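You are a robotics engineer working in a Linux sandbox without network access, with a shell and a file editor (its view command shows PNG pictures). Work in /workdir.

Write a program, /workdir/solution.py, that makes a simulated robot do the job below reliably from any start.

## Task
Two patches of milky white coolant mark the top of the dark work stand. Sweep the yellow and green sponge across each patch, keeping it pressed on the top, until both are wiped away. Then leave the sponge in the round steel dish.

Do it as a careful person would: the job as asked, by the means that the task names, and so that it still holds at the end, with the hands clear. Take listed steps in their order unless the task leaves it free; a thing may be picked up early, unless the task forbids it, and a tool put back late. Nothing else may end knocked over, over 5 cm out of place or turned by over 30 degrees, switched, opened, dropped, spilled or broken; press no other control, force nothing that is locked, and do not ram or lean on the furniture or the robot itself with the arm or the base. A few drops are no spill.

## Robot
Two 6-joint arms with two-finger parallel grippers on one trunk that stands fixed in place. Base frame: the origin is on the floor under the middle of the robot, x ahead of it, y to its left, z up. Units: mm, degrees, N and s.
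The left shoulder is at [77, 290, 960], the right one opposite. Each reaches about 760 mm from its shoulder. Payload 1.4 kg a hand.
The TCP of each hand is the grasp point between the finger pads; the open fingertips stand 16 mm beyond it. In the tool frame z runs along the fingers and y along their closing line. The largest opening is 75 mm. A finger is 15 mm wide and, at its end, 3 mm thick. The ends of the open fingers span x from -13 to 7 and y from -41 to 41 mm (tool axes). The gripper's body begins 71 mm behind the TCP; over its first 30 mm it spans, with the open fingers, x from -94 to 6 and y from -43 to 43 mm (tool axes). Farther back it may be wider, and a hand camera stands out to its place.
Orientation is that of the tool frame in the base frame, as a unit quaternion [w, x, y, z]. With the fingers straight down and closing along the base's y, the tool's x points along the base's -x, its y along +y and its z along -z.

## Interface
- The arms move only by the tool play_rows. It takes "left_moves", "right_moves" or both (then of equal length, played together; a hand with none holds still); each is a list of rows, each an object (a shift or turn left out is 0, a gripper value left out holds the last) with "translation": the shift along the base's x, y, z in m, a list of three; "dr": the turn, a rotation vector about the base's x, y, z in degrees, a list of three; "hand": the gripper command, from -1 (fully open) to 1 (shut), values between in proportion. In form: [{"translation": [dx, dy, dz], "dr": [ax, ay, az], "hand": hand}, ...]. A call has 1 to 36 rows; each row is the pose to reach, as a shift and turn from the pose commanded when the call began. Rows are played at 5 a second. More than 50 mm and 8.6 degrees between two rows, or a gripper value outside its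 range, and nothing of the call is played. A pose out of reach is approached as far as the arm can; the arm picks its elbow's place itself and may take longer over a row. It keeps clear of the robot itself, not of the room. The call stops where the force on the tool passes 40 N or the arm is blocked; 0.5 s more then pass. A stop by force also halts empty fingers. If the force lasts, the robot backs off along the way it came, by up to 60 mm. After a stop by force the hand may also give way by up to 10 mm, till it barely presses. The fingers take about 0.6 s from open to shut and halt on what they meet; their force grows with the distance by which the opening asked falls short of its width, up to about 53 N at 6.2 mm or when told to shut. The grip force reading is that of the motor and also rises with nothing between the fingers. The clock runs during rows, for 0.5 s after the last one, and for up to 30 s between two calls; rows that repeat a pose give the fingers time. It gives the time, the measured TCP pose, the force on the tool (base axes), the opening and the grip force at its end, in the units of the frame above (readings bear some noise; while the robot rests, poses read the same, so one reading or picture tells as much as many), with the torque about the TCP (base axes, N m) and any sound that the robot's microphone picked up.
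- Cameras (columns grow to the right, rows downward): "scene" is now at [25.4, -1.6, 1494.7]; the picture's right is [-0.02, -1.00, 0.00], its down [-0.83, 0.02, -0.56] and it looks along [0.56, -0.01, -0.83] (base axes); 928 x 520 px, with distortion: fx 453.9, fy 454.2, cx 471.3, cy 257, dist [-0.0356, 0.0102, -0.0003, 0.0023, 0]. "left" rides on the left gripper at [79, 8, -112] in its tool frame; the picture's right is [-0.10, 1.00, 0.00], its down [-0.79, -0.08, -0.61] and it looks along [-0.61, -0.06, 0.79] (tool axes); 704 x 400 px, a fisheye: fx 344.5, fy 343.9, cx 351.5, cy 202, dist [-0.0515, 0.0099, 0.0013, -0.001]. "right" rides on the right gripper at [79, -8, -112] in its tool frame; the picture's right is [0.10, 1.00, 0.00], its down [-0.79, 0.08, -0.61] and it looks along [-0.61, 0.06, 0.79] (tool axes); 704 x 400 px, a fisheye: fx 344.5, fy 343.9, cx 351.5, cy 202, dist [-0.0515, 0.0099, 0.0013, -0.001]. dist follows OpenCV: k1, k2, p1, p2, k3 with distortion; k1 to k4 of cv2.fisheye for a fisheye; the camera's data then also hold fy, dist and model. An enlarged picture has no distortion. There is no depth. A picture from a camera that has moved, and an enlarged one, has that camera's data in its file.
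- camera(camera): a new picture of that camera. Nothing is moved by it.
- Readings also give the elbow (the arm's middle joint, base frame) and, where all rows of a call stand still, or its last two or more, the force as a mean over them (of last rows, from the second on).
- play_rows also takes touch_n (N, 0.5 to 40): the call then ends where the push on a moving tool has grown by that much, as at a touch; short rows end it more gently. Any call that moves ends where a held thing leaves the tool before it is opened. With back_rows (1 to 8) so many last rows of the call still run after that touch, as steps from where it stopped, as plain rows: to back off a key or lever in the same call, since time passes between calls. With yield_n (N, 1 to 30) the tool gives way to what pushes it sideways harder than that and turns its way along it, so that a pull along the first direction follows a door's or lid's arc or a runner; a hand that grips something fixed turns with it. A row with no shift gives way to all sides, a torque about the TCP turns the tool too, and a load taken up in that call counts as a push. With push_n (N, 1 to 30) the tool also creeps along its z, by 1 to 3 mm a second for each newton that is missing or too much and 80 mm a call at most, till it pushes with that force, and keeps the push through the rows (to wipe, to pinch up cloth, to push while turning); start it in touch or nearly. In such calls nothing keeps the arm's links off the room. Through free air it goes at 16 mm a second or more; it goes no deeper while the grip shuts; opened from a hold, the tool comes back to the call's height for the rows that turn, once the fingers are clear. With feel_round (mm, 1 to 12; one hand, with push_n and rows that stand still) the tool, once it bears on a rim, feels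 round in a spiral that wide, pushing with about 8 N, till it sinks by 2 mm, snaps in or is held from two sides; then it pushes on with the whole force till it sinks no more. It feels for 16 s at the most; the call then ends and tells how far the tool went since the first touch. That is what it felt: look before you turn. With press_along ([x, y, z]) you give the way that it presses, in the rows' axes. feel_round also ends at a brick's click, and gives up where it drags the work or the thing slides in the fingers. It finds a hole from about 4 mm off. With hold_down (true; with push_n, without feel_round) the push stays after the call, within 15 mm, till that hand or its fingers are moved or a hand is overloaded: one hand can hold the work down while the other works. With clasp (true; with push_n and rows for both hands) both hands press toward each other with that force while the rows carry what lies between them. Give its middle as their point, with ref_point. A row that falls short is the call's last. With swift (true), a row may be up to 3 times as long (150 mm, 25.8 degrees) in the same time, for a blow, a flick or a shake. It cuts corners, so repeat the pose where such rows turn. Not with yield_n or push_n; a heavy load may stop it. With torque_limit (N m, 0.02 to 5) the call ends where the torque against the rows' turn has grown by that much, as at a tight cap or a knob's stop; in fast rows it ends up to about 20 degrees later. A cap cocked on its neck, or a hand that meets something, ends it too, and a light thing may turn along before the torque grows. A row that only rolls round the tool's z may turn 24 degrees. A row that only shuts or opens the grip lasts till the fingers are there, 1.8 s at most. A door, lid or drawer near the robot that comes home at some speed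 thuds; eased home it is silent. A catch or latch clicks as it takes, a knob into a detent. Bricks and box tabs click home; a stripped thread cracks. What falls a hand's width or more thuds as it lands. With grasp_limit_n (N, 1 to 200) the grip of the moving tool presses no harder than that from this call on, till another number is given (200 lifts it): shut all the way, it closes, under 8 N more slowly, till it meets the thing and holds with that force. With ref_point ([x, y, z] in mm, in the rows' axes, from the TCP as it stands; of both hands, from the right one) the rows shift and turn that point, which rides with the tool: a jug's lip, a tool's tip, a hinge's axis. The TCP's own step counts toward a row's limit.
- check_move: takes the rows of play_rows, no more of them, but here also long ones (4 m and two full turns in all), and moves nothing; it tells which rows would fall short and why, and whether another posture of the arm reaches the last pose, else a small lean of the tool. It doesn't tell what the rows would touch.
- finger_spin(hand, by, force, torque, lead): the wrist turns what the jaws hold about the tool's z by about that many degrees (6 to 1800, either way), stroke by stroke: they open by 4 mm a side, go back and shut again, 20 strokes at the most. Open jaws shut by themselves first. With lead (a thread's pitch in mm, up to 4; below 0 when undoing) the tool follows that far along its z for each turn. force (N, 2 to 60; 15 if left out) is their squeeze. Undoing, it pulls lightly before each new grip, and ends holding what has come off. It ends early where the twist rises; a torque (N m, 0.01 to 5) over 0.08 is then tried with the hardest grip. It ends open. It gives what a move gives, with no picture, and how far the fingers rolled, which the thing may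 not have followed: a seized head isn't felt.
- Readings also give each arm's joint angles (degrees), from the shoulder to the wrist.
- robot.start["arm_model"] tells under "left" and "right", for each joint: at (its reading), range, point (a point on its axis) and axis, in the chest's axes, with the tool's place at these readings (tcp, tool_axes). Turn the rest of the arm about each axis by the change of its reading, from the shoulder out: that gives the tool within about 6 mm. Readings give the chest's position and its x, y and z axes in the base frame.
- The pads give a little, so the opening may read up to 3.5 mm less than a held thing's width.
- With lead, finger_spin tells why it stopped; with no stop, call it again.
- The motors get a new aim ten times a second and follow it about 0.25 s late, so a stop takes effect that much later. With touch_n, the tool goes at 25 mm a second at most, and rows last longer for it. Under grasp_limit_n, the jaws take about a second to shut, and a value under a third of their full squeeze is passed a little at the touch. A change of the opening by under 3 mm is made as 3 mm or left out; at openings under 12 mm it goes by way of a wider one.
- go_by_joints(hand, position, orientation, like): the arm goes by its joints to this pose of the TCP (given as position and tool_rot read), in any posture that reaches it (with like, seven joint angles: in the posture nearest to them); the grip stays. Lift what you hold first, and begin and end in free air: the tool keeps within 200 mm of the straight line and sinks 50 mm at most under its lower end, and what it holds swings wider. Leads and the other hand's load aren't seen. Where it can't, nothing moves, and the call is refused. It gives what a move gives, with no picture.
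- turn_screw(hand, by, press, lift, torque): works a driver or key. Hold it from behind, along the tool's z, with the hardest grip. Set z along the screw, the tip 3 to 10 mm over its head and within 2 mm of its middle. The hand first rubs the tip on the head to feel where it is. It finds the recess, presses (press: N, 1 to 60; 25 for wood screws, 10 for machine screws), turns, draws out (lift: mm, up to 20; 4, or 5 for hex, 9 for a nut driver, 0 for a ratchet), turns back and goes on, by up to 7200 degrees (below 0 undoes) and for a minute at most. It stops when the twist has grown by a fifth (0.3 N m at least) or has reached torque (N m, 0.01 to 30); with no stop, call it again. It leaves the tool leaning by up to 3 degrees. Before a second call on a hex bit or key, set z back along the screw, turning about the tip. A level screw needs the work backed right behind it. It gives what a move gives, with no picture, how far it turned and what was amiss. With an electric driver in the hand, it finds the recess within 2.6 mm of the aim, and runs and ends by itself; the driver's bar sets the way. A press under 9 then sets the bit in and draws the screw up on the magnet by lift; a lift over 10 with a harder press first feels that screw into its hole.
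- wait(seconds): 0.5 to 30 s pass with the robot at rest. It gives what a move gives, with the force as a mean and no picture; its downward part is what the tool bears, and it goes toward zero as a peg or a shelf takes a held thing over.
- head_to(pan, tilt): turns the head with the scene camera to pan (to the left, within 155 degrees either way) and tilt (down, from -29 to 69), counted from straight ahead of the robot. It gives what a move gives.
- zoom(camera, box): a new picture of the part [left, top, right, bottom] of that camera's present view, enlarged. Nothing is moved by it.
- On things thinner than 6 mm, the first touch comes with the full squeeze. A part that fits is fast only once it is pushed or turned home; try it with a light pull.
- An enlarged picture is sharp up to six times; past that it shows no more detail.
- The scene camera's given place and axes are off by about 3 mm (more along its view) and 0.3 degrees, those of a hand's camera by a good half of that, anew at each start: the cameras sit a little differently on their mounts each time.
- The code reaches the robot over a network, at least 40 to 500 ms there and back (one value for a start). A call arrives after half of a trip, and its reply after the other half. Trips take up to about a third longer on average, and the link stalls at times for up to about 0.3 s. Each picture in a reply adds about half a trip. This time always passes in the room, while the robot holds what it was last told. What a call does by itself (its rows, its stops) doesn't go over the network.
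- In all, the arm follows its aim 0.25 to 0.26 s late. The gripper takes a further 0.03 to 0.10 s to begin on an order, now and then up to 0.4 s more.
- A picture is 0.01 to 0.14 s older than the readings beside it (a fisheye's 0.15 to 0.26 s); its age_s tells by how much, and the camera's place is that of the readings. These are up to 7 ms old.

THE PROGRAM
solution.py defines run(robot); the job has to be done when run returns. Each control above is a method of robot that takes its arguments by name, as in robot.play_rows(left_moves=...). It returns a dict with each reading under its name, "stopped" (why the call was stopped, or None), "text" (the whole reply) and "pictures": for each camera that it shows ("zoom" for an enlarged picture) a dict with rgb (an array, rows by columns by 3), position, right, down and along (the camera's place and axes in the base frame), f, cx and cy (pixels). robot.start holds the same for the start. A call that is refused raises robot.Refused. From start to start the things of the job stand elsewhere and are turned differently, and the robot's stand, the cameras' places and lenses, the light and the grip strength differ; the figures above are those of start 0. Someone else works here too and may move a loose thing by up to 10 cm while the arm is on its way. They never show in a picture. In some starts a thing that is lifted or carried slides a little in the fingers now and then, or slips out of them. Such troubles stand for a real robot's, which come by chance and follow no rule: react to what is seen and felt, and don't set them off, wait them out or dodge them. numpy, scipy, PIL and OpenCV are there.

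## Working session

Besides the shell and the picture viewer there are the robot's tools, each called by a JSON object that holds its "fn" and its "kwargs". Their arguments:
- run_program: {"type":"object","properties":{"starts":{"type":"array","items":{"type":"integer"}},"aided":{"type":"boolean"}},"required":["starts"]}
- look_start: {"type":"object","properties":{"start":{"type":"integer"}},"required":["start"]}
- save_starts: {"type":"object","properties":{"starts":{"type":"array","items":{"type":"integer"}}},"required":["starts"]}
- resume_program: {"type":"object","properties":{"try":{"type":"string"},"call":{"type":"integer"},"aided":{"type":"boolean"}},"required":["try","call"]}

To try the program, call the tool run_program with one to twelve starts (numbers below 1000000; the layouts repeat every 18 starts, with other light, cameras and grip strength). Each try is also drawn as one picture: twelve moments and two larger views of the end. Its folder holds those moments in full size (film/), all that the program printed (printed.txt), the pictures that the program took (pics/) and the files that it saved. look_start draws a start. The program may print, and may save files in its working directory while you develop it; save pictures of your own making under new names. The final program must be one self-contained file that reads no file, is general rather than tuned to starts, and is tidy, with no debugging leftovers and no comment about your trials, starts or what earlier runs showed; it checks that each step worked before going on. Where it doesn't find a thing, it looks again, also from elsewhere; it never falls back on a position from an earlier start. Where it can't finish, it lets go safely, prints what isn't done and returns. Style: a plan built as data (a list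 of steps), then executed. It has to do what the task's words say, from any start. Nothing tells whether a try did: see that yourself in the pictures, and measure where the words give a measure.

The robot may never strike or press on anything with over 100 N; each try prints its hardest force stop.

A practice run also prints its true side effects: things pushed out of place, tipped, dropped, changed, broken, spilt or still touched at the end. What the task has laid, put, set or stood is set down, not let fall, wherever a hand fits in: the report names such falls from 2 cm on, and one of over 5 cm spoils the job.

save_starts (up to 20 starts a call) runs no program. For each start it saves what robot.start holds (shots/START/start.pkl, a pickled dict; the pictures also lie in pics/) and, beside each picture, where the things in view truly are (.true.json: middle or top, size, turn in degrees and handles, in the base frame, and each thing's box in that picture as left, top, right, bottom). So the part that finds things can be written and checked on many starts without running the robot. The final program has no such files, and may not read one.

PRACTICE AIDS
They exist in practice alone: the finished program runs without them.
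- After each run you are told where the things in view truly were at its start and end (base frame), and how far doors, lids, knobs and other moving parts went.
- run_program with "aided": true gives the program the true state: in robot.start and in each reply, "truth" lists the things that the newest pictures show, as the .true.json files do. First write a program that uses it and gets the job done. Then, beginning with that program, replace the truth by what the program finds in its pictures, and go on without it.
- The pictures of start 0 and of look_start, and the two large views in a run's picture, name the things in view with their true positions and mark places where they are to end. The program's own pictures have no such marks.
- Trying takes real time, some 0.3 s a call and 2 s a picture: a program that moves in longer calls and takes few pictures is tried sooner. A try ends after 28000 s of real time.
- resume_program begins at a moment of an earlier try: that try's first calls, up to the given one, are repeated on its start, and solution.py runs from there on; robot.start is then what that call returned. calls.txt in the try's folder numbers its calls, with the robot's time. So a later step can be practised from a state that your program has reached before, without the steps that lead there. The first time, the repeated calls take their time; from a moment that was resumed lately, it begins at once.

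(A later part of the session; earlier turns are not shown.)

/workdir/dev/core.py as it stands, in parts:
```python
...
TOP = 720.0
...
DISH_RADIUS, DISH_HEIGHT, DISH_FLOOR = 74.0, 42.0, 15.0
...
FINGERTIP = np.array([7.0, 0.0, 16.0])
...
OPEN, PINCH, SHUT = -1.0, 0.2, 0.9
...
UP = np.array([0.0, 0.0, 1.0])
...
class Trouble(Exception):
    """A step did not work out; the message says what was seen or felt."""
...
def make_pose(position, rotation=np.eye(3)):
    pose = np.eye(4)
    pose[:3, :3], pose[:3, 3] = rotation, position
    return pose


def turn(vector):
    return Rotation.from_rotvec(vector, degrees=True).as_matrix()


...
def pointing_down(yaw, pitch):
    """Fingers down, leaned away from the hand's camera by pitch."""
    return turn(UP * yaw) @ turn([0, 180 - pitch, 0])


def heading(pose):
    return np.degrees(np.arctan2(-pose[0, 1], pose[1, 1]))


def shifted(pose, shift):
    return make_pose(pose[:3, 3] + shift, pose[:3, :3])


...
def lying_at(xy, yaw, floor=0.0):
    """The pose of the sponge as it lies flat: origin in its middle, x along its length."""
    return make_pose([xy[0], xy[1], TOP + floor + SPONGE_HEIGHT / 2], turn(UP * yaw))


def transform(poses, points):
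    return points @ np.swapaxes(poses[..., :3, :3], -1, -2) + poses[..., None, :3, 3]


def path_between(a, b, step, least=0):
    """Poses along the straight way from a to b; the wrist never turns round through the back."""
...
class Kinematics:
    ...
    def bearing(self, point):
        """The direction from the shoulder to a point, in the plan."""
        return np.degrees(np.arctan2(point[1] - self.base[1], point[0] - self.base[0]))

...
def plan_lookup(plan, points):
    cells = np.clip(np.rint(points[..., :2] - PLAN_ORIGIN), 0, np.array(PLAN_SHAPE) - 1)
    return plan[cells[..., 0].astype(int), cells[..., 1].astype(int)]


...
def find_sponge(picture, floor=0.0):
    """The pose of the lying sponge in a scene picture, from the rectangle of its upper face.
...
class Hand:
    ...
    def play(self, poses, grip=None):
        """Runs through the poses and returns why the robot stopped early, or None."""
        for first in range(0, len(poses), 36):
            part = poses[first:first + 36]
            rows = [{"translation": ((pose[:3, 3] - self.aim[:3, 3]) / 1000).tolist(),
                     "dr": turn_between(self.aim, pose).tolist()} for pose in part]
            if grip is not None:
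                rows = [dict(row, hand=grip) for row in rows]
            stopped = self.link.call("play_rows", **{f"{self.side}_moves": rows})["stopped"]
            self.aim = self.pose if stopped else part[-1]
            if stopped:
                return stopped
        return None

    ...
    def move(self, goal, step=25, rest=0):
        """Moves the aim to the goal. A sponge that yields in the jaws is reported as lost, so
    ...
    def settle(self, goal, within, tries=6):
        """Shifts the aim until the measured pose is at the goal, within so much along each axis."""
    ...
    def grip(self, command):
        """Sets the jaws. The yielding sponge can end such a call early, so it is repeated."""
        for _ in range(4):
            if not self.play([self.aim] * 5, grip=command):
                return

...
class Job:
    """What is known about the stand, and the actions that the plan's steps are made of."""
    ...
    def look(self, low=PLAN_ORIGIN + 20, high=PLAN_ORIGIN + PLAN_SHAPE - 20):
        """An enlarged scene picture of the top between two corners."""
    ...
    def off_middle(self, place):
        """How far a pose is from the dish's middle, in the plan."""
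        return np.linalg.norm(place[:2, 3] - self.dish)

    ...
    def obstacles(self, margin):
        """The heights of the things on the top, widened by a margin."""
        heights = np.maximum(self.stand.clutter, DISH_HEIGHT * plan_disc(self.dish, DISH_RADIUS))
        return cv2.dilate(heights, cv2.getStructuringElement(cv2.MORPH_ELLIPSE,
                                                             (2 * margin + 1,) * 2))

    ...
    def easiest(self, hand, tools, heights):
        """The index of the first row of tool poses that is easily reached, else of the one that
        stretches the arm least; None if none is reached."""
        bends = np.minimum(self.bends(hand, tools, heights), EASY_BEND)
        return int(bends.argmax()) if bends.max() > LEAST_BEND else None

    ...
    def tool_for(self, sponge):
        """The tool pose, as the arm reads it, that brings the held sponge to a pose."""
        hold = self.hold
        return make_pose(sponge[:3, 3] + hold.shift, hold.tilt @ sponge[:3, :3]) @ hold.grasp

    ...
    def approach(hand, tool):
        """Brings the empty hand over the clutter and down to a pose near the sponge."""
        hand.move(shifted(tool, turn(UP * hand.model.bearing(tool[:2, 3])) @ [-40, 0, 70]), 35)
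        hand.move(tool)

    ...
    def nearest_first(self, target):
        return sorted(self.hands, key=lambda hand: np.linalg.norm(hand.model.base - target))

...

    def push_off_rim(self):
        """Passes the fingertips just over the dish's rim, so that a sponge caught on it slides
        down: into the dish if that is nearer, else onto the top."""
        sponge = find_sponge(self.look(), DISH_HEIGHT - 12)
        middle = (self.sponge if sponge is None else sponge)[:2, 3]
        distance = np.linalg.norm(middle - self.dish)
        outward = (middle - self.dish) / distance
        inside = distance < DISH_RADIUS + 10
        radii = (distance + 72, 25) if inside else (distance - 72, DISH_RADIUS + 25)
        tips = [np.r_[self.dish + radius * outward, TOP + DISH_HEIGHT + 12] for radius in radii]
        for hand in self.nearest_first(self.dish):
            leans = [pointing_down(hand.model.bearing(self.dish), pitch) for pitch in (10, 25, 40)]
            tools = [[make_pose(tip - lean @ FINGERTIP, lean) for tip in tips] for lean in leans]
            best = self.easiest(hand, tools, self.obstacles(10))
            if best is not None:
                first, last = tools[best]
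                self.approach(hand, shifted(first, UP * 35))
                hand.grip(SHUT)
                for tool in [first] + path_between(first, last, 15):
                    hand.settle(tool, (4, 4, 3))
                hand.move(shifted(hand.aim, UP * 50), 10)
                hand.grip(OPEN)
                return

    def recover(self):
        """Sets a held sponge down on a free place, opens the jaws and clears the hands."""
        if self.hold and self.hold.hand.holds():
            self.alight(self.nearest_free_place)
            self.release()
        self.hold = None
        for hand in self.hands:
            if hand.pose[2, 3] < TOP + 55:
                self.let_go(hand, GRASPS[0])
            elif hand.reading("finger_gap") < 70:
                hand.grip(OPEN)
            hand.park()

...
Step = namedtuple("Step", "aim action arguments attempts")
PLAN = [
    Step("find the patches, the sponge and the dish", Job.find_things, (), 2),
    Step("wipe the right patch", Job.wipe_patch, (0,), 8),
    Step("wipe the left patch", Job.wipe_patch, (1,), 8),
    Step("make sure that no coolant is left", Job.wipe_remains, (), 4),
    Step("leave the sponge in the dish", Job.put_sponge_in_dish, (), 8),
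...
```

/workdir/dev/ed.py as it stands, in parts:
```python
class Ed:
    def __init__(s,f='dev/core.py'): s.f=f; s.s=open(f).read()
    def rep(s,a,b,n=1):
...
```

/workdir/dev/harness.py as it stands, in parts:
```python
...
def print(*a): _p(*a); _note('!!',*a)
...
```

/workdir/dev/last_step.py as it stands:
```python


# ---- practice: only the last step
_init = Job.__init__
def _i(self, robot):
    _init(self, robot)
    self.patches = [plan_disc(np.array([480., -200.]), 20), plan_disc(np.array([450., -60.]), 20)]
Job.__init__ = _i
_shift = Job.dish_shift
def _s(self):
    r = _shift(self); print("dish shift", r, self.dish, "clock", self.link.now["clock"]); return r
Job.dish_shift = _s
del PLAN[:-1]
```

{"fn": "resume_program", "kwargs": {"try": "030_start83", "call": 211, "aided": true}}

```text
start 83: the program ran to its end; ended at 488 s after 176 calls; force stops 0; side effects: none; picture: runs/031_start83/film.png
truly, at the start (base frame, mm): sponge middle [619.0, -113.0, 736.0]; steel parts dish middle [442.0, 103.0, 741.0], turned -111.0 degrees; stepped steel shaft middle [650.0, -278.0, 762.0], turned 120.0 degrees; cast angle bracket middle [669.0, 101.0, 742.0], turned -69.0 degrees
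truly, at the end (base frame, mm): sponge middle [519.0, 99.0, 750.0]; steel parts dish middle [521.0, 107.0, 741.0], turned -113.0 degrees; low pedestal fan rotor middle [236.0, 571.0, 900.0], turned to 0.0 degrees (shut 0.0, open 360.0)
truly, parts that move: low pedestal fan rotor turns from 0 (shut) to 360 (open) degrees: 0 at the start, 0 to 0 on the way, 0 at the end
dish shift None [442. 105.] clock 332.2
dish shift None [442. 105.] clock 336.6
Trying to leave the sponge in the dish: the dish is not seen under the sponge.
dish shift None [442. 105.] clock 341.0
dish shift None [442. 105.] clock 343.2
dish shift None [442. 105.] clock 353.8
dish shift None [521. 110.] clock 441.1
dish shift 1.4142135623730951 [520. 109.] clock 446.0
dish shift 0.0 [520. 109.] clock 459.3
Done: both patches are wiped away and the sponge lies in the dish.
```

View /workdir/runs/031_start83/film.png

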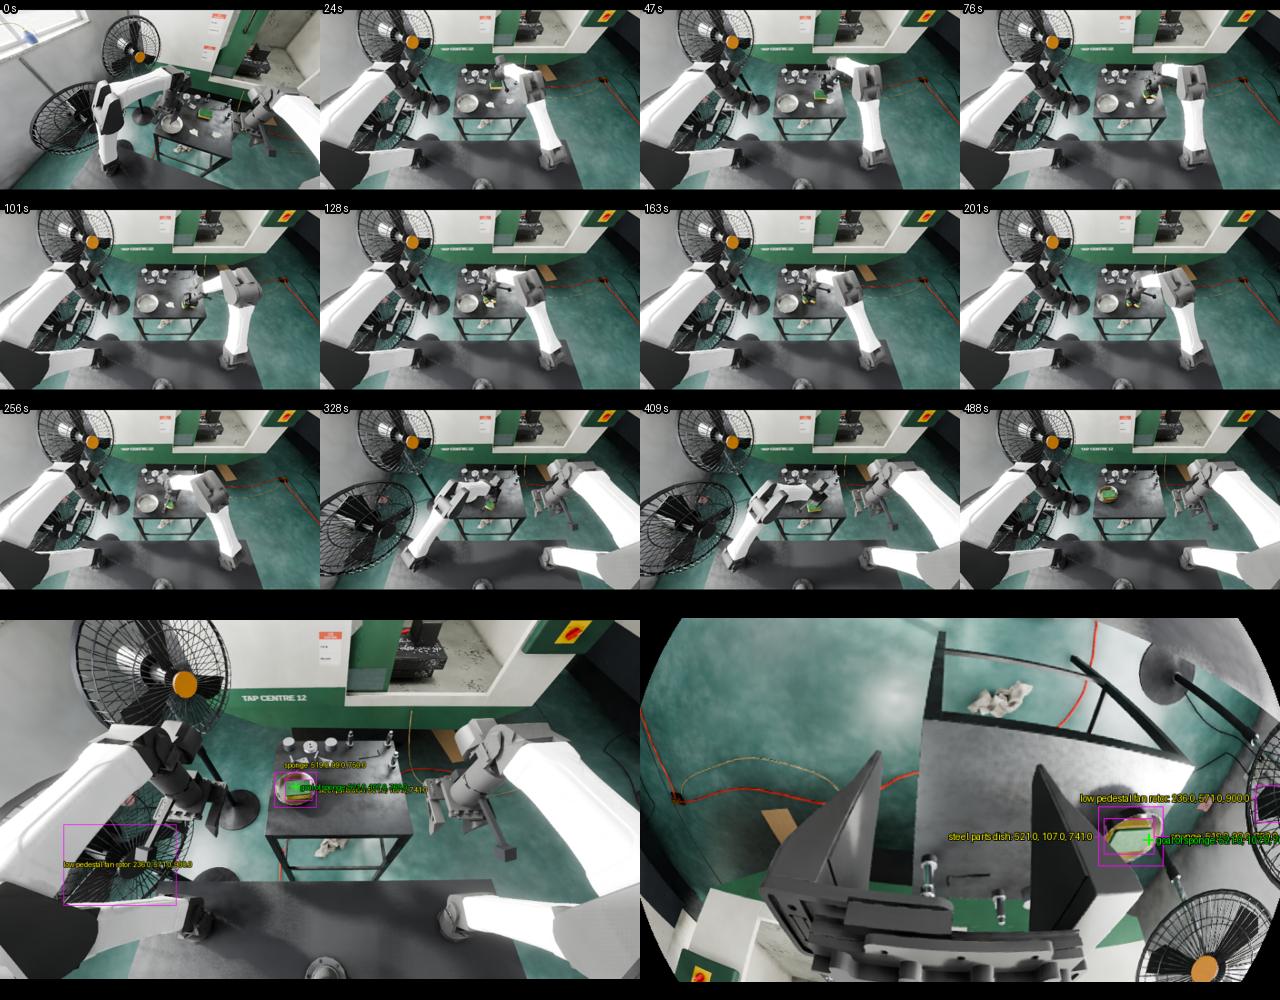

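```bash
cd /workdir && cp dev/core.py dev/core_v8.py && python3 - <<'EOF'
s=open('dev/core.py').read()
def rep(a,b):
    global s
    assert s.count(a)==1,a
    s=s.replace(a,b)
def part(t,a,b): return t[t.index(a):t.index(b)]
rep(part(s,'    def push_off_rim(self):','    def recover(self):'),'''    def way_off_rim(self):
        """The ends of a fingertip stroke that frees a sponge caught on the dish's rim: inward if
        the dish is nearer, else along its wall, for an outward push could upend the sponge."""
        sponge = find_sponge(self.look(), DISH_HEIGHT - 12)
        x, y = (self.sponge if sponge is None else sponge)[:2, 3] - self.dish
        frame = make_pose([*self.dish, TOP], turn(UP * np.degrees(np.arctan2(y, x))))
        distance = np.hypot(x, y)
        if distance < DISH_RADIUS + 10:
            return transform(frame, np.c_[[distance + 72, 25], [0, 0], [DISH_HEIGHT + 12] * 2])
        beside = max(distance + 10, DISH_RADIUS + 34)
        room = np.minimum(self.stand.inset, ndimage.distance_transform_edt(self.stand.clutter == 0))
        side = max(1, -1, key=lambda side: plan_lookup(room, frame @ [beside, 80 * side, 0, 1]))
        return transform(frame, np.c_[[beside] * 2, [-75 * side, 35 * side], [22] * 2])

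    def push_off_rim(self):
        tips = self.way_off_rim()
        for hand in self.nearest_first(self.dish):
            leans = [pointing_down(hand.model.bearing(self.dish), pitch) for pitch in (10, 25, 40)]
            tools = [[make_pose(tip - lean @ FINGERTIP, lean) for tip in tips] for lean in leans]
            best = self.easiest(hand, tools, self.obstacles(10))
            if best is not None:
                first, last = tools[best]
                hand.grip(SHUT)
                self.approach(hand, shifted(first, UP * 50))
                for tool in [first] + path_between(first, last, 15):
                    hand.settle(tool, (4, 4, 3))
                hand.move(shifted(hand.aim, UP * 60), 10)
                hand.grip(OPEN)
                return

''')
open('dev/core.py','w').write(s)
EOF
awk 'length>100' dev/core.py; cat dev/core.py dev/last_step.py > solution.py; python3 -m py_compile solution.py
```

```text
(no output)
```

{"fn": "resume_program", "kwargs": {"try": "030_start83", "call": 279, "aided": true}}

```text
start 83: the program ran to its end; ended at 468 s after 94 calls; force stops 0; side effects: none; picture: runs/032_start83/film.png
truly, at the start (base frame, mm): sponge middle [619.0, -113.0, 736.0]; steel parts dish middle [442.0, 103.0, 741.0], turned -111.0 degrees; stepped steel shaft middle [650.0, -278.0, 762.0], turned 120.0 degrees; cast angle bracket middle [669.0, 101.0, 742.0], turned -69.0 degrees
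truly, at the end (base frame, mm): sponge middle [520.0, 109.0, 750.0]; steel parts dish middle [522.0, 116.0, 741.0], turned -106.0 degrees; low pedestal fan rotor middle [236.0, 571.0, 900.0], turned to 0.0 degrees (shut 0.0, open 360.0)
truly, parts that move: low pedestal fan rotor turns from 0 (shut) to 360 (open) degrees: 0 at the start, 0 to 0 on the way, 0 at the end
dish shift 1.0 [521. 118.] clock 425.1
dish shift 0.0 [521. 118.] clock 429.2
dish shift 0.0 [521. 118.] clock 441.2
Done: both patches are wiped away and the sponge lies in the dish.
```

```bash
cd /workdir && cat > dev/fault2.py <<'EOF'


# ---- fault injection (development only): one drop onto the dish's rim
_carry = Job.carry; _F = {'n': 0}
def _c(self, place, least_height=25):
    if _F['n'] == 0 and self.off_middle(place) < 10:
        _F['n'] = 1
        rng = np.random.default_rng(int(abs(self.link.robot.start['left_position'][0]) * 10))
        D = rng.choice([55, 70, 80, 90, 100]); angle = rng.uniform(-170, -40)
        where = lying_at(place[:2, 3] + (turn(UP * angle) @ [D, 0, 0])[:2], heading(place))
        if plan_lookup(self.stand.inset, where[:3, 3]) < 70:
            angle = -90; where = lying_at(place[:2, 3] + [0, -D], heading(place))
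        print('drop at', D, round(angle), 'heading', round(heading(place)))
        hand = self.hold.hand
        _carry(self, where, 65)
        hand.settle(self.tool_for(shifted(where, UP * 58)), (5, 5, 5))
        hand.grip(OPEN); hand.move(shifted(hand.aim, UP * 35)); hand.grip(PINCH)
        raise Trouble('INJECTED drop')
    return _carry(self, place, least_height)
Job.carry = _c
_way = Job.way_off_rim
def _w(self):
    r = _way(self); print('push', r.round().tolist(), 'sponge', self.sponge[:2, 3].round(), 'dish', self.dish); return r
Job.way_off_rim = _w
_find = Job.find_things
def _f(self):
    _find(self); self.unwiped = {}
PLAN[:] = [Step('find', _f, (), 2), PLAN[-1]]
EOF
cat dev/core.py dev/fault2.py > solution.py; python3 -m py_compile solution.py
```

```text
(no output)
```

{"fn": "run_program", "kwargs": {"starts": [0,1,2,3,4,5,6,7,8,9,10,17], "aided": true}}

```text
start 0: the program ran to its end; ended at 136 s after 100 calls; force stops 0; side effects: none; picture: runs/033_start0/film.png
truly, at the start (base frame, mm): sponge middle [568.0, -64.0, 736.0]; steel parts dish middle [442.0, 139.0, 741.0], turned -174.0 degrees; stepped steel shaft middle [650.0, -228.0, 762.0], turned 120.0 degrees
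truly, at the end (base frame, mm): sponge middle [452.0, 142.0, 750.0]; steel parts dish middle [439.0, 145.0, 741.0], turned 177.0 degrees; low pedestal fan rotor middle [236.0, 621.0, 900.0], turned to 0.0 degrees (shut 0.0, open 360.0)
truly, parts that move: low pedestal fan rotor turns from 0 (shut) to 360 (open) degrees: 0 at the start, 0 to 0 on the way, 0 at the end
drop at 70 -41 heading -90
Trying to leave the sponge in the dish: INJECTED drop.
push [[555.0, 52.0, 774.0], [459.0, 131.0, 774.0]] sponge [520. 102.] dish [440. 147.]
Done: both patches are wiped away and the sponge lies in the dish.

start 1: the program ran to its end; ended at 118 s after 90 calls; force stops 0; side effects: none; picture: runs/033_start1/film.png
truly, at the start (base frame, mm): sponge middle [573.0, -130.0, 736.0]; steel parts dish middle [468.0, 204.0, 741.0], turned 5.0 degrees; stepped steel shaft middle [600.0, -228.0, 762.0], turned 120.0 degrees; cast angle bracket middle [619.0, 151.0, 742.0], turned -69.0 degrees; cast angle bracket middle [621.0, 51.0, 742.0], turned -108.0 degrees; hex key middle [665.0, -140.0, 722.0], turned -80.0 degrees; stepped steel shaft middle [715.0, -225.0, 762.0], turned -90.0 degrees; dark work stand middle [525.0, 0.0, 360.0], turned -90.0 degrees; turned pulley middle [705.0, 110.0, 733.0], turned 0.0 degrees; round aluminium billet middle [705.0, 20.0, 740.0], turned -30.0 degrees; round aluminium billet middle [710.0, 200.0, 740.0], turned 30.0 degrees; stepped steel shaft middle [715.0, -60.0, 762.0], turned -60.0 degrees
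truly, at the end (base frame, mm): sponge middle [460.0, 204.0, 750.0]; steel parts dish middle [468.0, 204.0, 741.0], turned 5.0 degrees; low pedestal fan rotor middle [186.0, 621.0, 900.0], turned to 0.0 degrees (shut 0.0, open 360.0); stepped steel shaft middle [600.0, -228.0, 762.0], turned 120.0 degrees
truly, parts that move: low pedestal fan rotor turns from 0 (shut) to 360 (open) degrees: 0 at the start, 0 to 0 on the way, 0 at the end
drop at 70 -164 heading -40
Trying to leave the sponge in the dish: INJECTED drop.
push [[347.0, 139.0, 774.0], [444.0, 193.0, 774.0]] sponge [426. 181.] dish [466. 205.]
Done: both patches are wiped away and the sponge lies in the dish.

start 2: the program ran to its end; ended at 247 s after 181 calls; force stops 0; side effects: none; picture: runs/033_start2/film.png
truly, at the start (base frame, mm): sponge middle [511.0, -129.0, 736.0]; steel parts dish middle [428.0, 165.0, 741.0], turned -109.0 degrees; cast angle bracket middle [571.0, 51.0, 742.0], turned -108.0 degrees; cast angle bracket middle [569.0, 151.0, 742.0], turned -69.0 degrees; dark work stand middle [475.0, 0.0, 360.0], turned -90.0 degrees; round aluminium billet middle [655.0, 20.0, 740.0], turned -30.0 degrees; turned pulley middle [655.0, 110.0, 733.0], turned 0.0 degrees; round aluminium billet middle [660.0, 200.0, 740.0], turned 30.0 degrees; stepped steel shaft middle [665.0, -60.0, 762.0], turned -60.0 degrees; hex key middle [615.0, -140.0, 722.0], turned -80.0 degrees; stepped steel shaft middle [550.0, -228.0, 762.0], turned 120.0 degrees
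truly, at the end (base frame, mm): sponge middle [432.0, 162.0, 750.0]; steel parts dish middle [428.0, 165.0, 741.0], turned -109.0 degrees; low pedestal fan rotor middle [136.0, 621.0, 900.0], turned to 0.0 degrees (shut 0.0, open 360.0); stepped steel shaft middle [550.0, -228.0, 762.0], turned 120.0 degrees; cast angle bracket middle [569.0, 151.0, 742.0], turned -69.0 degrees
truly, parts that move: low pedestal fan rotor turns from 0 (shut) to 360 (open) degrees: 0 at the start, 0 to 0 on the way, 0 at the end
drop at 100 -102 heading -20
Trying to leave the sponge in the dish: INJECTED drop.
push [[316.0, 78.0, 742.0], [419.0, 39.0, 742.0]] sponge [405.  63.] dish [430. 165.]
Done: both patches are wiped away and the sponge lies in the dish.

start 3: the program ran to its end; ended at 112 s after 93 calls; force stops 0; side effects: none; picture: runs/033_start3/film.png
truly, at the start (base frame, mm): sponge middle [542.0, -72.0, 736.0]; steel parts dish middle [464.0, 178.0, 741.0], turned -124.0 degrees; stepped steel shaft middle [600.0, -228.0, 762.0], turned 120.0 degrees; hex key middle [665.0, -140.0, 722.0], turned -80.0 degrees; stepped steel shaft middle [715.0, -225.0, 762.0], turned -90.0 degrees; cast angle bracket middle [621.0, 51.0, 742.0], turned -108.0 degrees; stepped steel shaft middle [715.0, -60.0, 762.0], turned -60.0 degrees; dark work stand middle [525.0, 0.0, 360.0], turned -90.0 degrees; cast angle bracket middle [619.0, 151.0, 742.0], turned -69.0 degrees; round aluminium billet middle [705.0, 20.0, 740.0], turned -30.0 degrees
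truly, at the end (base frame, mm): sponge middle [467.0, 169.0, 750.0]; steel parts dish middle [464.0, 178.0, 741.0], turned -124.0 degrees; low pedestal fan rotor middle [186.0, 621.0, 900.0], turned to 0.0 degrees (shut 0.0, open 360.0); stepped steel shaft middle [600.0, -228.0, 762.0], turned 120.0 degrees
truly, parts that move: low pedestal fan rotor turns from 0 (shut) to 360 (open) degrees: 0 at the start, 0 to 0 on the way, 0 at the end
drop at 55 -78 heading -90
Trying to leave the sponge in the dish: INJECTED drop.
push [[493.0, 68.0, 774.0], [472.0, 155.0, 774.0]] sponge [495. 144.] dish [466. 179.]
Done: both patches are wiped away and the sponge lies in the dish.

start 4: the program ran to its end; ended at 206 s after 184 calls; force stops 0; side effects: crew sponge tipped; crew sponge was dropped, not set down; picture: runs/033_start4/film.png
truly, at the start (base frame, mm): sponge middle [618.0, -48.0, 736.0]; steel parts dish middle [438.0, 152.0, 741.0], turned -11.0 degrees; cast angle bracket middle [669.0, 151.0, 742.0], turned -69.0 degrees; cast angle bracket middle [671.0, 51.0, 742.0], turned -108.0 degrees; stepped steel shaft middle [650.0, -228.0, 762.0], turned 120.0 degrees; dark work stand middle [575.0, 0.0, 360.0], turned -90.0 degrees; turned pulley middle [755.0, 110.0, 733.0], turned 0.0 degrees; round aluminium billet middle [760.0, 200.0, 740.0], turned 30.0 degrees; round aluminium billet middle [755.0, 20.0, 740.0], turned -30.0 degrees
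truly, at the end (base frame, mm): sponge middle [476.0, 0.0, 736.0]; steel parts dish middle [438.0, 152.0, 741.0], turned -11.0 degrees; low pedestal fan rotor middle [236.0, 621.0, 900.0], turned to 0.0 degrees (shut 0.0, open 360.0)
truly, parts that move: low pedestal fan rotor turns from 0 (shut) to 360 (open) degrees: 0 at the start, 0 to 0 on the way, 0 at the end
drop at 70 -90 heading 20
Trying to leave the sponge in the dish: INJECTED drop.
Trying to leave the sponge in the dish: the sponge was not found from any view.
Trying to leave the sponge in the dish: the sponge was not found from any view.
Trying to leave the sponge in the dish: the sponge was not found from any view.
Trying to leave the sponge in the dish: the sponge was not found from any view.
Trying to leave the sponge in the dish: the sponge was not found from any view.
Trying to leave the sponge in the dish: the sponge was not found from any view.
Trying to leave the sponge in the dish: the sponge was not found from any view.
Not done: leave the sponge in the dish.

start 5: the program ran to its end; ended at 154 s after 164 calls; force stops 0; side effects: crew sponge tipped; crew sponge was laid on the spill, not wiped over it; picture: runs/033_start5/film.png
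truly, at the start (base frame, mm): sponge middle [475.0, -3.0, 736.0]; steel parts dish middle [322.0, 158.0, 741.0], turned 67.0 degrees; stepped steel shaft middle [550.0, -228.0, 762.0], turned 120.0 degrees; hex key middle [615.0, -140.0, 722.0], turned -80.0 degrees; stepped steel shaft middle [665.0, -225.0, 762.0], turned -90.0 degrees; cast angle bracket middle [571.0, 51.0, 742.0], turned -108.0 degrees; stepped steel shaft middle [665.0, -60.0, 762.0], turned -60.0 degrees; dark work stand middle [475.0, 0.0, 360.0], turned -90.0 degrees; round aluminium billet middle [655.0, 20.0, 740.0], turned -30.0 degrees; cast angle bracket middle [569.0, 151.0, 742.0], turned -69.0 degrees; turned pulley middle [655.0, 110.0, 733.0], turned 0.0 degrees
truly, at the end (base frame, mm): sponge middle [359.0, 5.0, 736.0]; steel parts dish middle [322.0, 158.0, 741.0], turned 67.0 degrees; low pedestal fan rotor middle [136.0, 621.0, 900.0], turned to 0.0 degrees (shut 0.0, open 360.0); stepped steel shaft middle [550.0, -228.0, 762.0], turned 120.0 degrees; cast angle bracket middle [569.0, 151.0, 742.0], turned -69.0 degrees
truly, parts that move: low pedestal fan rotor turns from 0 (shut) to 360 (open) degrees: 0 at the start, 0 to 0 on the way, 0 at the end
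drop at 70 -70 heading 10
Trying to leave the sponge in the dish: INJECTED drop.
Trying to leave the sponge in the dish: the sponge was not found from any view.
Trying to leave the sponge in the dish: the sponge was not found from any view.
Trying to leave the sponge in the dish: the sponge was not found from any view.
Trying to leave the sponge in the dish: the sponge was not found from any view.
Trying to leave the sponge in the dish: the sponge was not found from any view.
Trying to leave the sponge in the dish: the sponge was not found from any view.
Trying to leave the sponge in the dish: the sponge was not found from any view.
Not done: leave the sponge in the dish.

start 6: the program ran to its end; ended at 292 s after 233 calls; force stops 0; side effects: crew sponge tipped; crew sponge was laid on the spill, not wiped over it; picture: runs/033_start6/film.png
truly, at the start (base frame, mm): sponge middle [515.0, -31.0, 736.0]; steel parts dish middle [414.0, 200.0, 741.0], turned -166.0 degrees; stepped steel shaft middle [550.0, -178.0, 762.0], turned 120.0 degrees; hex key middle [615.0, -90.0, 722.0], turned -80.0 degrees; stepped steel shaft middle [665.0, -175.0, 762.0], turned -90.0 degrees; stepped steel shaft middle [665.0, -10.0, 762.0], turned -60.0 degrees; cast angle bracket middle [569.0, 201.0, 742.0], turned -69.0 degrees; cast angle bracket middle [571.0, 101.0, 742.0], turned -108.0 degrees; dark work stand middle [475.0, 50.0, 360.0], turned -90.0 degrees; round aluminium billet middle [655.0, 70.0, 740.0], turned -30.0 degrees
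truly, at the end (base frame, mm): sponge middle [321.0, 141.0, 753.0]; steel parts dish middle [414.0, 200.0, 741.0], turned -166.0 degrees; low pedestal fan rotor middle [136.0, 671.0, 900.0], turned to 0.0 degrees (shut 0.0, open 360.0); stepped steel shaft middle [550.0, -178.0, 762.0], turned 120.0 degrees; cast angle bracket middle [569.0, 201.0, 742.0], turned -69.0 degrees
truly, parts that move: low pedestal fan rotor turns from 0 (shut) to 360 (open) degrees: 0 at the start, 0 to 0 on the way, 0 at the end
drop at 90 -156 heading -60
Trying to leave the sponge in the dish: INJECTED drop.
push [[257.0, 190.0, 742.0], [319.0, 99.0, 742.0]] sponge [319. 139.] dish [413. 204.]
Trying to leave the sponge in the dish: the left arm fell short of its goal.
push [[258.0, 190.0, 742.0], [318.0, 99.0, 742.0]] sponge [320. 139.] dish [414. 204.]
Trying to leave the sponge in the dish: the left arm fell short of its goal.
push [[258.0, 190.0, 742.0], [318.0, 99.0, 742.0]] sponge [320. 139.] dish [414. 204.]
Trying to leave the sponge in the dish: the left arm fell short of its goal.
push [[258.0, 190.0, 742.0], [318.0, 99.0, 742.0]] sponge [320. 139.] dish [414. 204.]
Trying to leave the sponge in the dish: the left arm fell short of its goal.
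push [[258.0, 190.0, 742.0], [318.0, 99.0, 742.0]] sponge [320. 139.] dish [414. 204.]
Trying to leave the sponge in the dish: the left arm fell short of its goal.
push [[258.0, 190.0, 742.0], [319.0, 98.0, 742.0]] sponge [320. 139.] dish [414. 204.]
Trying to leave the sponge in the dish: the left arm fell short of its goal.
push [[258.0, 190.0, 742.0], [319.0, 98.0, 742.0]] sponge [320. 139.] dish [414. 204.]
Trying to leave the sponge in the dish: the left arm fell short of its goal.
Not done: leave the sponge in the dish.

start 7: the program ran to its end; ended at 186 s after 151 calls; force stops 0; side effects: none; picture: runs/033_start7/film.png
truly, at the start (base frame, mm): sponge middle [558.0, -28.0, 736.0]; steel parts dish middle [426.0, 194.0, 741.0], turned 176.0 degrees; stepped steel shaft middle [600.0, -178.0, 762.0], turned 120.0 degrees; cast angle bracket middle [619.0, 201.0, 742.0], turned -69.0 degrees; hex key middle [665.0, -90.0, 722.0], turned -80.0 degrees; cast angle bracket middle [621.0, 101.0, 742.0], turned -108.0 degrees
truly, at the end (base frame, mm): sponge middle [430.0, 190.0, 750.0]; steel parts dish middle [426.0, 194.0, 741.0], turned 176.0 degrees; low pedestal fan rotor middle [186.0, 671.0, 900.0], turned to 0.0 degrees (shut 0.0, open 360.0)
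truly, parts that move: low pedestal fan rotor turns from 0 (shut) to 360 (open) degrees: 0 at the start, 0 to 0 on the way, 0 at the end
drop at 90 -99 heading -40
Trying to leave the sponge in the dish: INJECTED drop.
push [[317.0, 92.0, 742.0], [421.0, 57.0, 742.0]] sponge [406.  81.] dish [431. 196.]
Done: both patches are wiped away and the sponge lies in the dish.

start 8: the program ran to its end; ended at 205 s after 167 calls; force stops 0; side effects: none; picture: runs/033_start8/film.png
truly, at the start (base frame, mm): sponge middle [512.0, 11.0, 736.0]; steel parts dish middle [400.0, 232.0, 741.0], turned 38.0 degrees; cast angle bracket middle [619.0, 201.0, 742.0], turned -69.0 degrees; cast angle bracket middle [621.0, 101.0, 742.0], turned -108.0 degrees; stepped steel shaft middle [600.0, -178.0, 762.0], turned 120.0 degrees; dark work stand middle [525.0, 50.0, 360.0], turned -90.0 degrees; turned pulley middle [705.0, 160.0, 733.0], turned 0.0 degrees; round aluminium billet middle [710.0, 250.0, 740.0], turned 30.0 degrees; round aluminium billet middle [705.0, 70.0, 740.0], turned -30.0 degrees; hex key middle [665.0, -90.0, 722.0], turned -80.0 degrees; stepped steel shaft middle [715.0, -10.0, 762.0], turned -60.0 degrees; stepped steel shaft middle [715.0, -175.0, 762.0], turned -90.0 degrees
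truly, at the end (base frame, mm): sponge middle [401.0, 229.0, 750.0]; steel parts dish middle [400.0, 232.0, 741.0], turned 38.0 degrees; low pedestal fan rotor middle [186.0, 671.0, 900.0], turned to 0.0 degrees (shut 0.0, open 360.0)
truly, parts that move: low pedestal fan rotor turns from 0 (shut) to 360 (open) degrees: 0 at the start, 0 to 0 on the way, 0 at the end
drop at 90 -96 heading -70
Trying to leave the sponge in the dish: INJECTED drop.
push [[310.0, 119.0, 742.0], [419.0, 105.0, 742.0]] sponge [401. 124.] dish [400. 231.]
Trying to leave the sponge in the dish: the sponge does not lie as it was seen.
push [[524.0, 137.0, 742.0], [423.0, 92.0, 742.0]] sponge [469. 120.] dish [400. 231.]
Done: both patches are wiped away and the sponge lies in the dish.

start 9: the program ran to its end; ended at 166 s after 117 calls; force stops 0; side effects: none; picture: runs/033_start9/film.png
truly, at the start (base frame, mm): sponge middle [643.0, -162.0, 736.0]; steel parts dish middle [538.0, 132.0, 741.0], turned -88.0 degrees; stepped steel shaft middle [650.0, -278.0, 762.0], turned 120.0 degrees; hex key middle [715.0, -190.0, 722.0], turned -80.0 degrees; cast angle bracket middle [671.0, 1.0, 742.0], turned -108.0 degrees; stepped steel shaft middle [765.0, -275.0, 762.0], turned -90.0 degrees; dark work stand middle [575.0, -50.0, 360.0], turned -90.0 degrees; stepped steel shaft middle [765.0, -110.0, 762.0], turned -60.0 degrees; cast angle bracket middle [669.0, 101.0, 742.0], turned -69.0 degrees; round aluminium billet middle [755.0, -30.0, 740.0], turned -30.0 degrees
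truly, at the end (base frame, mm): sponge middle [534.0, 132.0, 750.0]; steel parts dish middle [538.0, 132.0, 741.0], turned -88.0 degrees; low pedestal fan rotor middle [236.0, 571.0, 900.0], turned to 0.0 degrees (shut 0.0, open 360.0)
truly, parts that move: low pedestal fan rotor turns from 0 (shut) to 360 (open) degrees: 0 at the start, 0 to 0 on the way, 0 at the end
drop at 55 -133 heading -70
Trying to leave the sponge in the dish: INJECTED drop.
push [[473.0, 55.0, 774.0], [520.0, 117.0, 774.0]] sponge [527. 115.] dish [535. 137.]
Done: both patches are wiped away and the sponge lies in the dish.

start 10: the program ran to its end; ended at 147 s after 103 calls; force stops 0; side effects: none; picture: runs/033_start10/film.png
truly, at the start (base frame, mm): sponge middle [618.0, -3.0, 736.0]; steel parts dish middle [469.0, 242.0, 741.0], turned -177.0 degrees; stepped steel shaft middle [650.0, -178.0, 762.0], turned 120.0 degrees; cast angle bracket middle [669.0, 201.0, 742.0], turned -69.0 degrees; cast angle bracket middle [671.0, 101.0, 742.0], turned -108.0 degrees; hex key middle [715.0, -90.0, 722.0], turned -80.0 degrees; dark work stand middle [575.0, 50.0, 360.0], turned -90.0 degrees; stepped steel shaft middle [765.0, -175.0, 762.0], turned -90.0 degrees; turned pulley middle [755.0, 160.0, 733.0], turned 0.0 degrees; round aluminium billet middle [755.0, 70.0, 740.0], turned -30.0 degrees; round aluminium billet middle [760.0, 250.0, 740.0], turned 30.0 degrees
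truly, at the end (base frame, mm): sponge middle [468.0, 232.0, 750.0]; steel parts dish middle [469.0, 242.0, 741.0], turned -177.0 degrees; low pedestal fan rotor middle [236.0, 671.0, 900.0], turned to 0.0 degrees (shut 0.0, open 360.0)
truly, parts that move: low pedestal fan rotor turns from 0 (shut) to 360 (open) degrees: 0 at the start, 0 to 0 on the way, 0 at the end
drop at 55 -107 heading 20
Trying to leave the sponge in the dish: INJECTED drop.
push [[444.0, 145.0, 774.0], [466.0, 230.0, 774.0]] sponge [471. 220.] dish [472. 254.]
Done: both patches are wiped away and the sponge lies in the dish.

start 17: the program ran to its end; ended at 153 s after 127 calls; force stops 0; side effects: none; picture: runs/033_start17/film.png
truly, at the start (base frame, mm): sponge middle [472.0, -42.0, 736.0]; steel parts dish middle [368.0, 124.0, 741.0], turned 173.0 degrees; cast angle bracket middle [569.0, 101.0, 742.0], turned -69.0 degrees; cast angle bracket middle [571.0, 1.0, 742.0], turned -108.0 degrees; round aluminium billet middle [660.0, 150.0, 740.0], turned 30.0 degrees; turned pulley middle [655.0, 60.0, 733.0], turned 0.0 degrees; round aluminium billet middle [655.0, -30.0, 740.0], turned -30.0 degrees; stepped steel shaft middle [550.0, -278.0, 762.0], turned 120.0 degrees; dark work stand middle [475.0, -50.0, 360.0], turned -90.0 degrees; stepped steel shaft middle [665.0, -110.0, 762.0], turned -60.0 degrees; hex key middle [615.0, -190.0, 722.0], turned -80.0 degrees
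truly, at the end (base frame, mm): sponge middle [375.0, 121.0, 750.0]; steel parts dish middle [368.0, 124.0, 741.0], turned 173.0 degrees; low pedestal fan rotor middle [136.0, 571.0, 900.0], turned to 0.0 degrees (shut 0.0, open 360.0); stepped steel shaft middle [550.0, -278.0, 762.0], turned 120.0 degrees
truly, parts that move: low pedestal fan rotor turns from 0 (shut) to 360 (open) degrees: 0 at the start, 0 to 0 on the way, 0 at the end
drop at 100 -115 heading -30
Trying to leave the sponge in the dish: INJECTED drop.
push [[241.0, 58.0, 742.0], [334.0, -1.0, 742.0]] sponge [321.  27.] dish [371. 124.]
Done: both patches are wiped away and the sponge lies in the dish.
```

```bash
cd /workdir && cp dev/core.py solution.py && python3 - <<'EOF'
import cv2,glob,numpy as np
t=[]
for s in (4,5,6):
    z=sorted(glob.glob(f'runs/033_start{s}/pics/*_zoom.png')); im=cv2.resize(cv2.imread(z[-1]),(528,300)); cv2.putText(im,f'start {s} '+z[-1][-12:-9],(4,16),0,0.6,(0,255,255),2); t.append(im)
cv2.imwrite('view/b.jpg',np.hstack(t),[1,90])
EOF
cut -c1-200 runs/033_start6/calls.txt | sed -n 60,140p | sed 's/play_rows/p/' | tr '\n' ';'
```

```text
60 77.2 s camera;61 78.4 s p;62 79.5 s p;63 80.7 s p;64 81.9 s p;65 83.0 s p;66 84.1 s p;67 85.2 s p;68 86.3 s p;69 87.6 s p;70 89.7 s p;71 91.8 s p;72 92.9 s p;73 94.6 s p;74 94.8 s zoom;75 95.4 s zoom;76 97.9 s p;77 99.6 s p;78 101.1 s p;79 102.6 s p;80 103.8 s p;81 104.7 s p;82 105.6 s p;83 106.5 s p;84 107.4 s p;85 108.3 s p;86 110.5 s p;87 110.7 s camera;88 112.0 s p;89 113.1 s p;90 114.2 s p;91 115.3 s p;92 116.4 s p;93 117.5 s p;94 118.6 s p;95 119.7 s p;96 121.0 s p;97 123.1 s p;98 125.2 s p;99 126.4 s p;100 128.1 s p;101 128.3 s zoom;102 128.8 s zoom;103 131.2 s p;104 132.9 s p;105 134.4 s p;106 135.9 s p;107 136.8 s p;108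 137.7 s p;109 138.6 s p;110 139.5 s p;111 140.5 s p;112 141.4 s p;113 143.5 s p;114 143.7 s camera;115 145.0 s p;116 146.1 s p;117 147.2 s p;118 148.3 s p;119 149.4 s p;120 150.5 s p;121 151.6 s p;122 152.8 s p;123 154.1 s p;124 156.0 s p;125 157.9 s p;126 159.0 s p;127 160.7 s p;128 160.9 s zoom;129 161.5 s zoom;130 163.8 s p;131 165.6 s p;132 167.1 s p;133 168.6 s p;134 169.5 s p;135 170.4 s p;136 171.3 s p;137 172.2 s p;138 173.1 s p;139 174.0 s p;140 176.1 s p;
```

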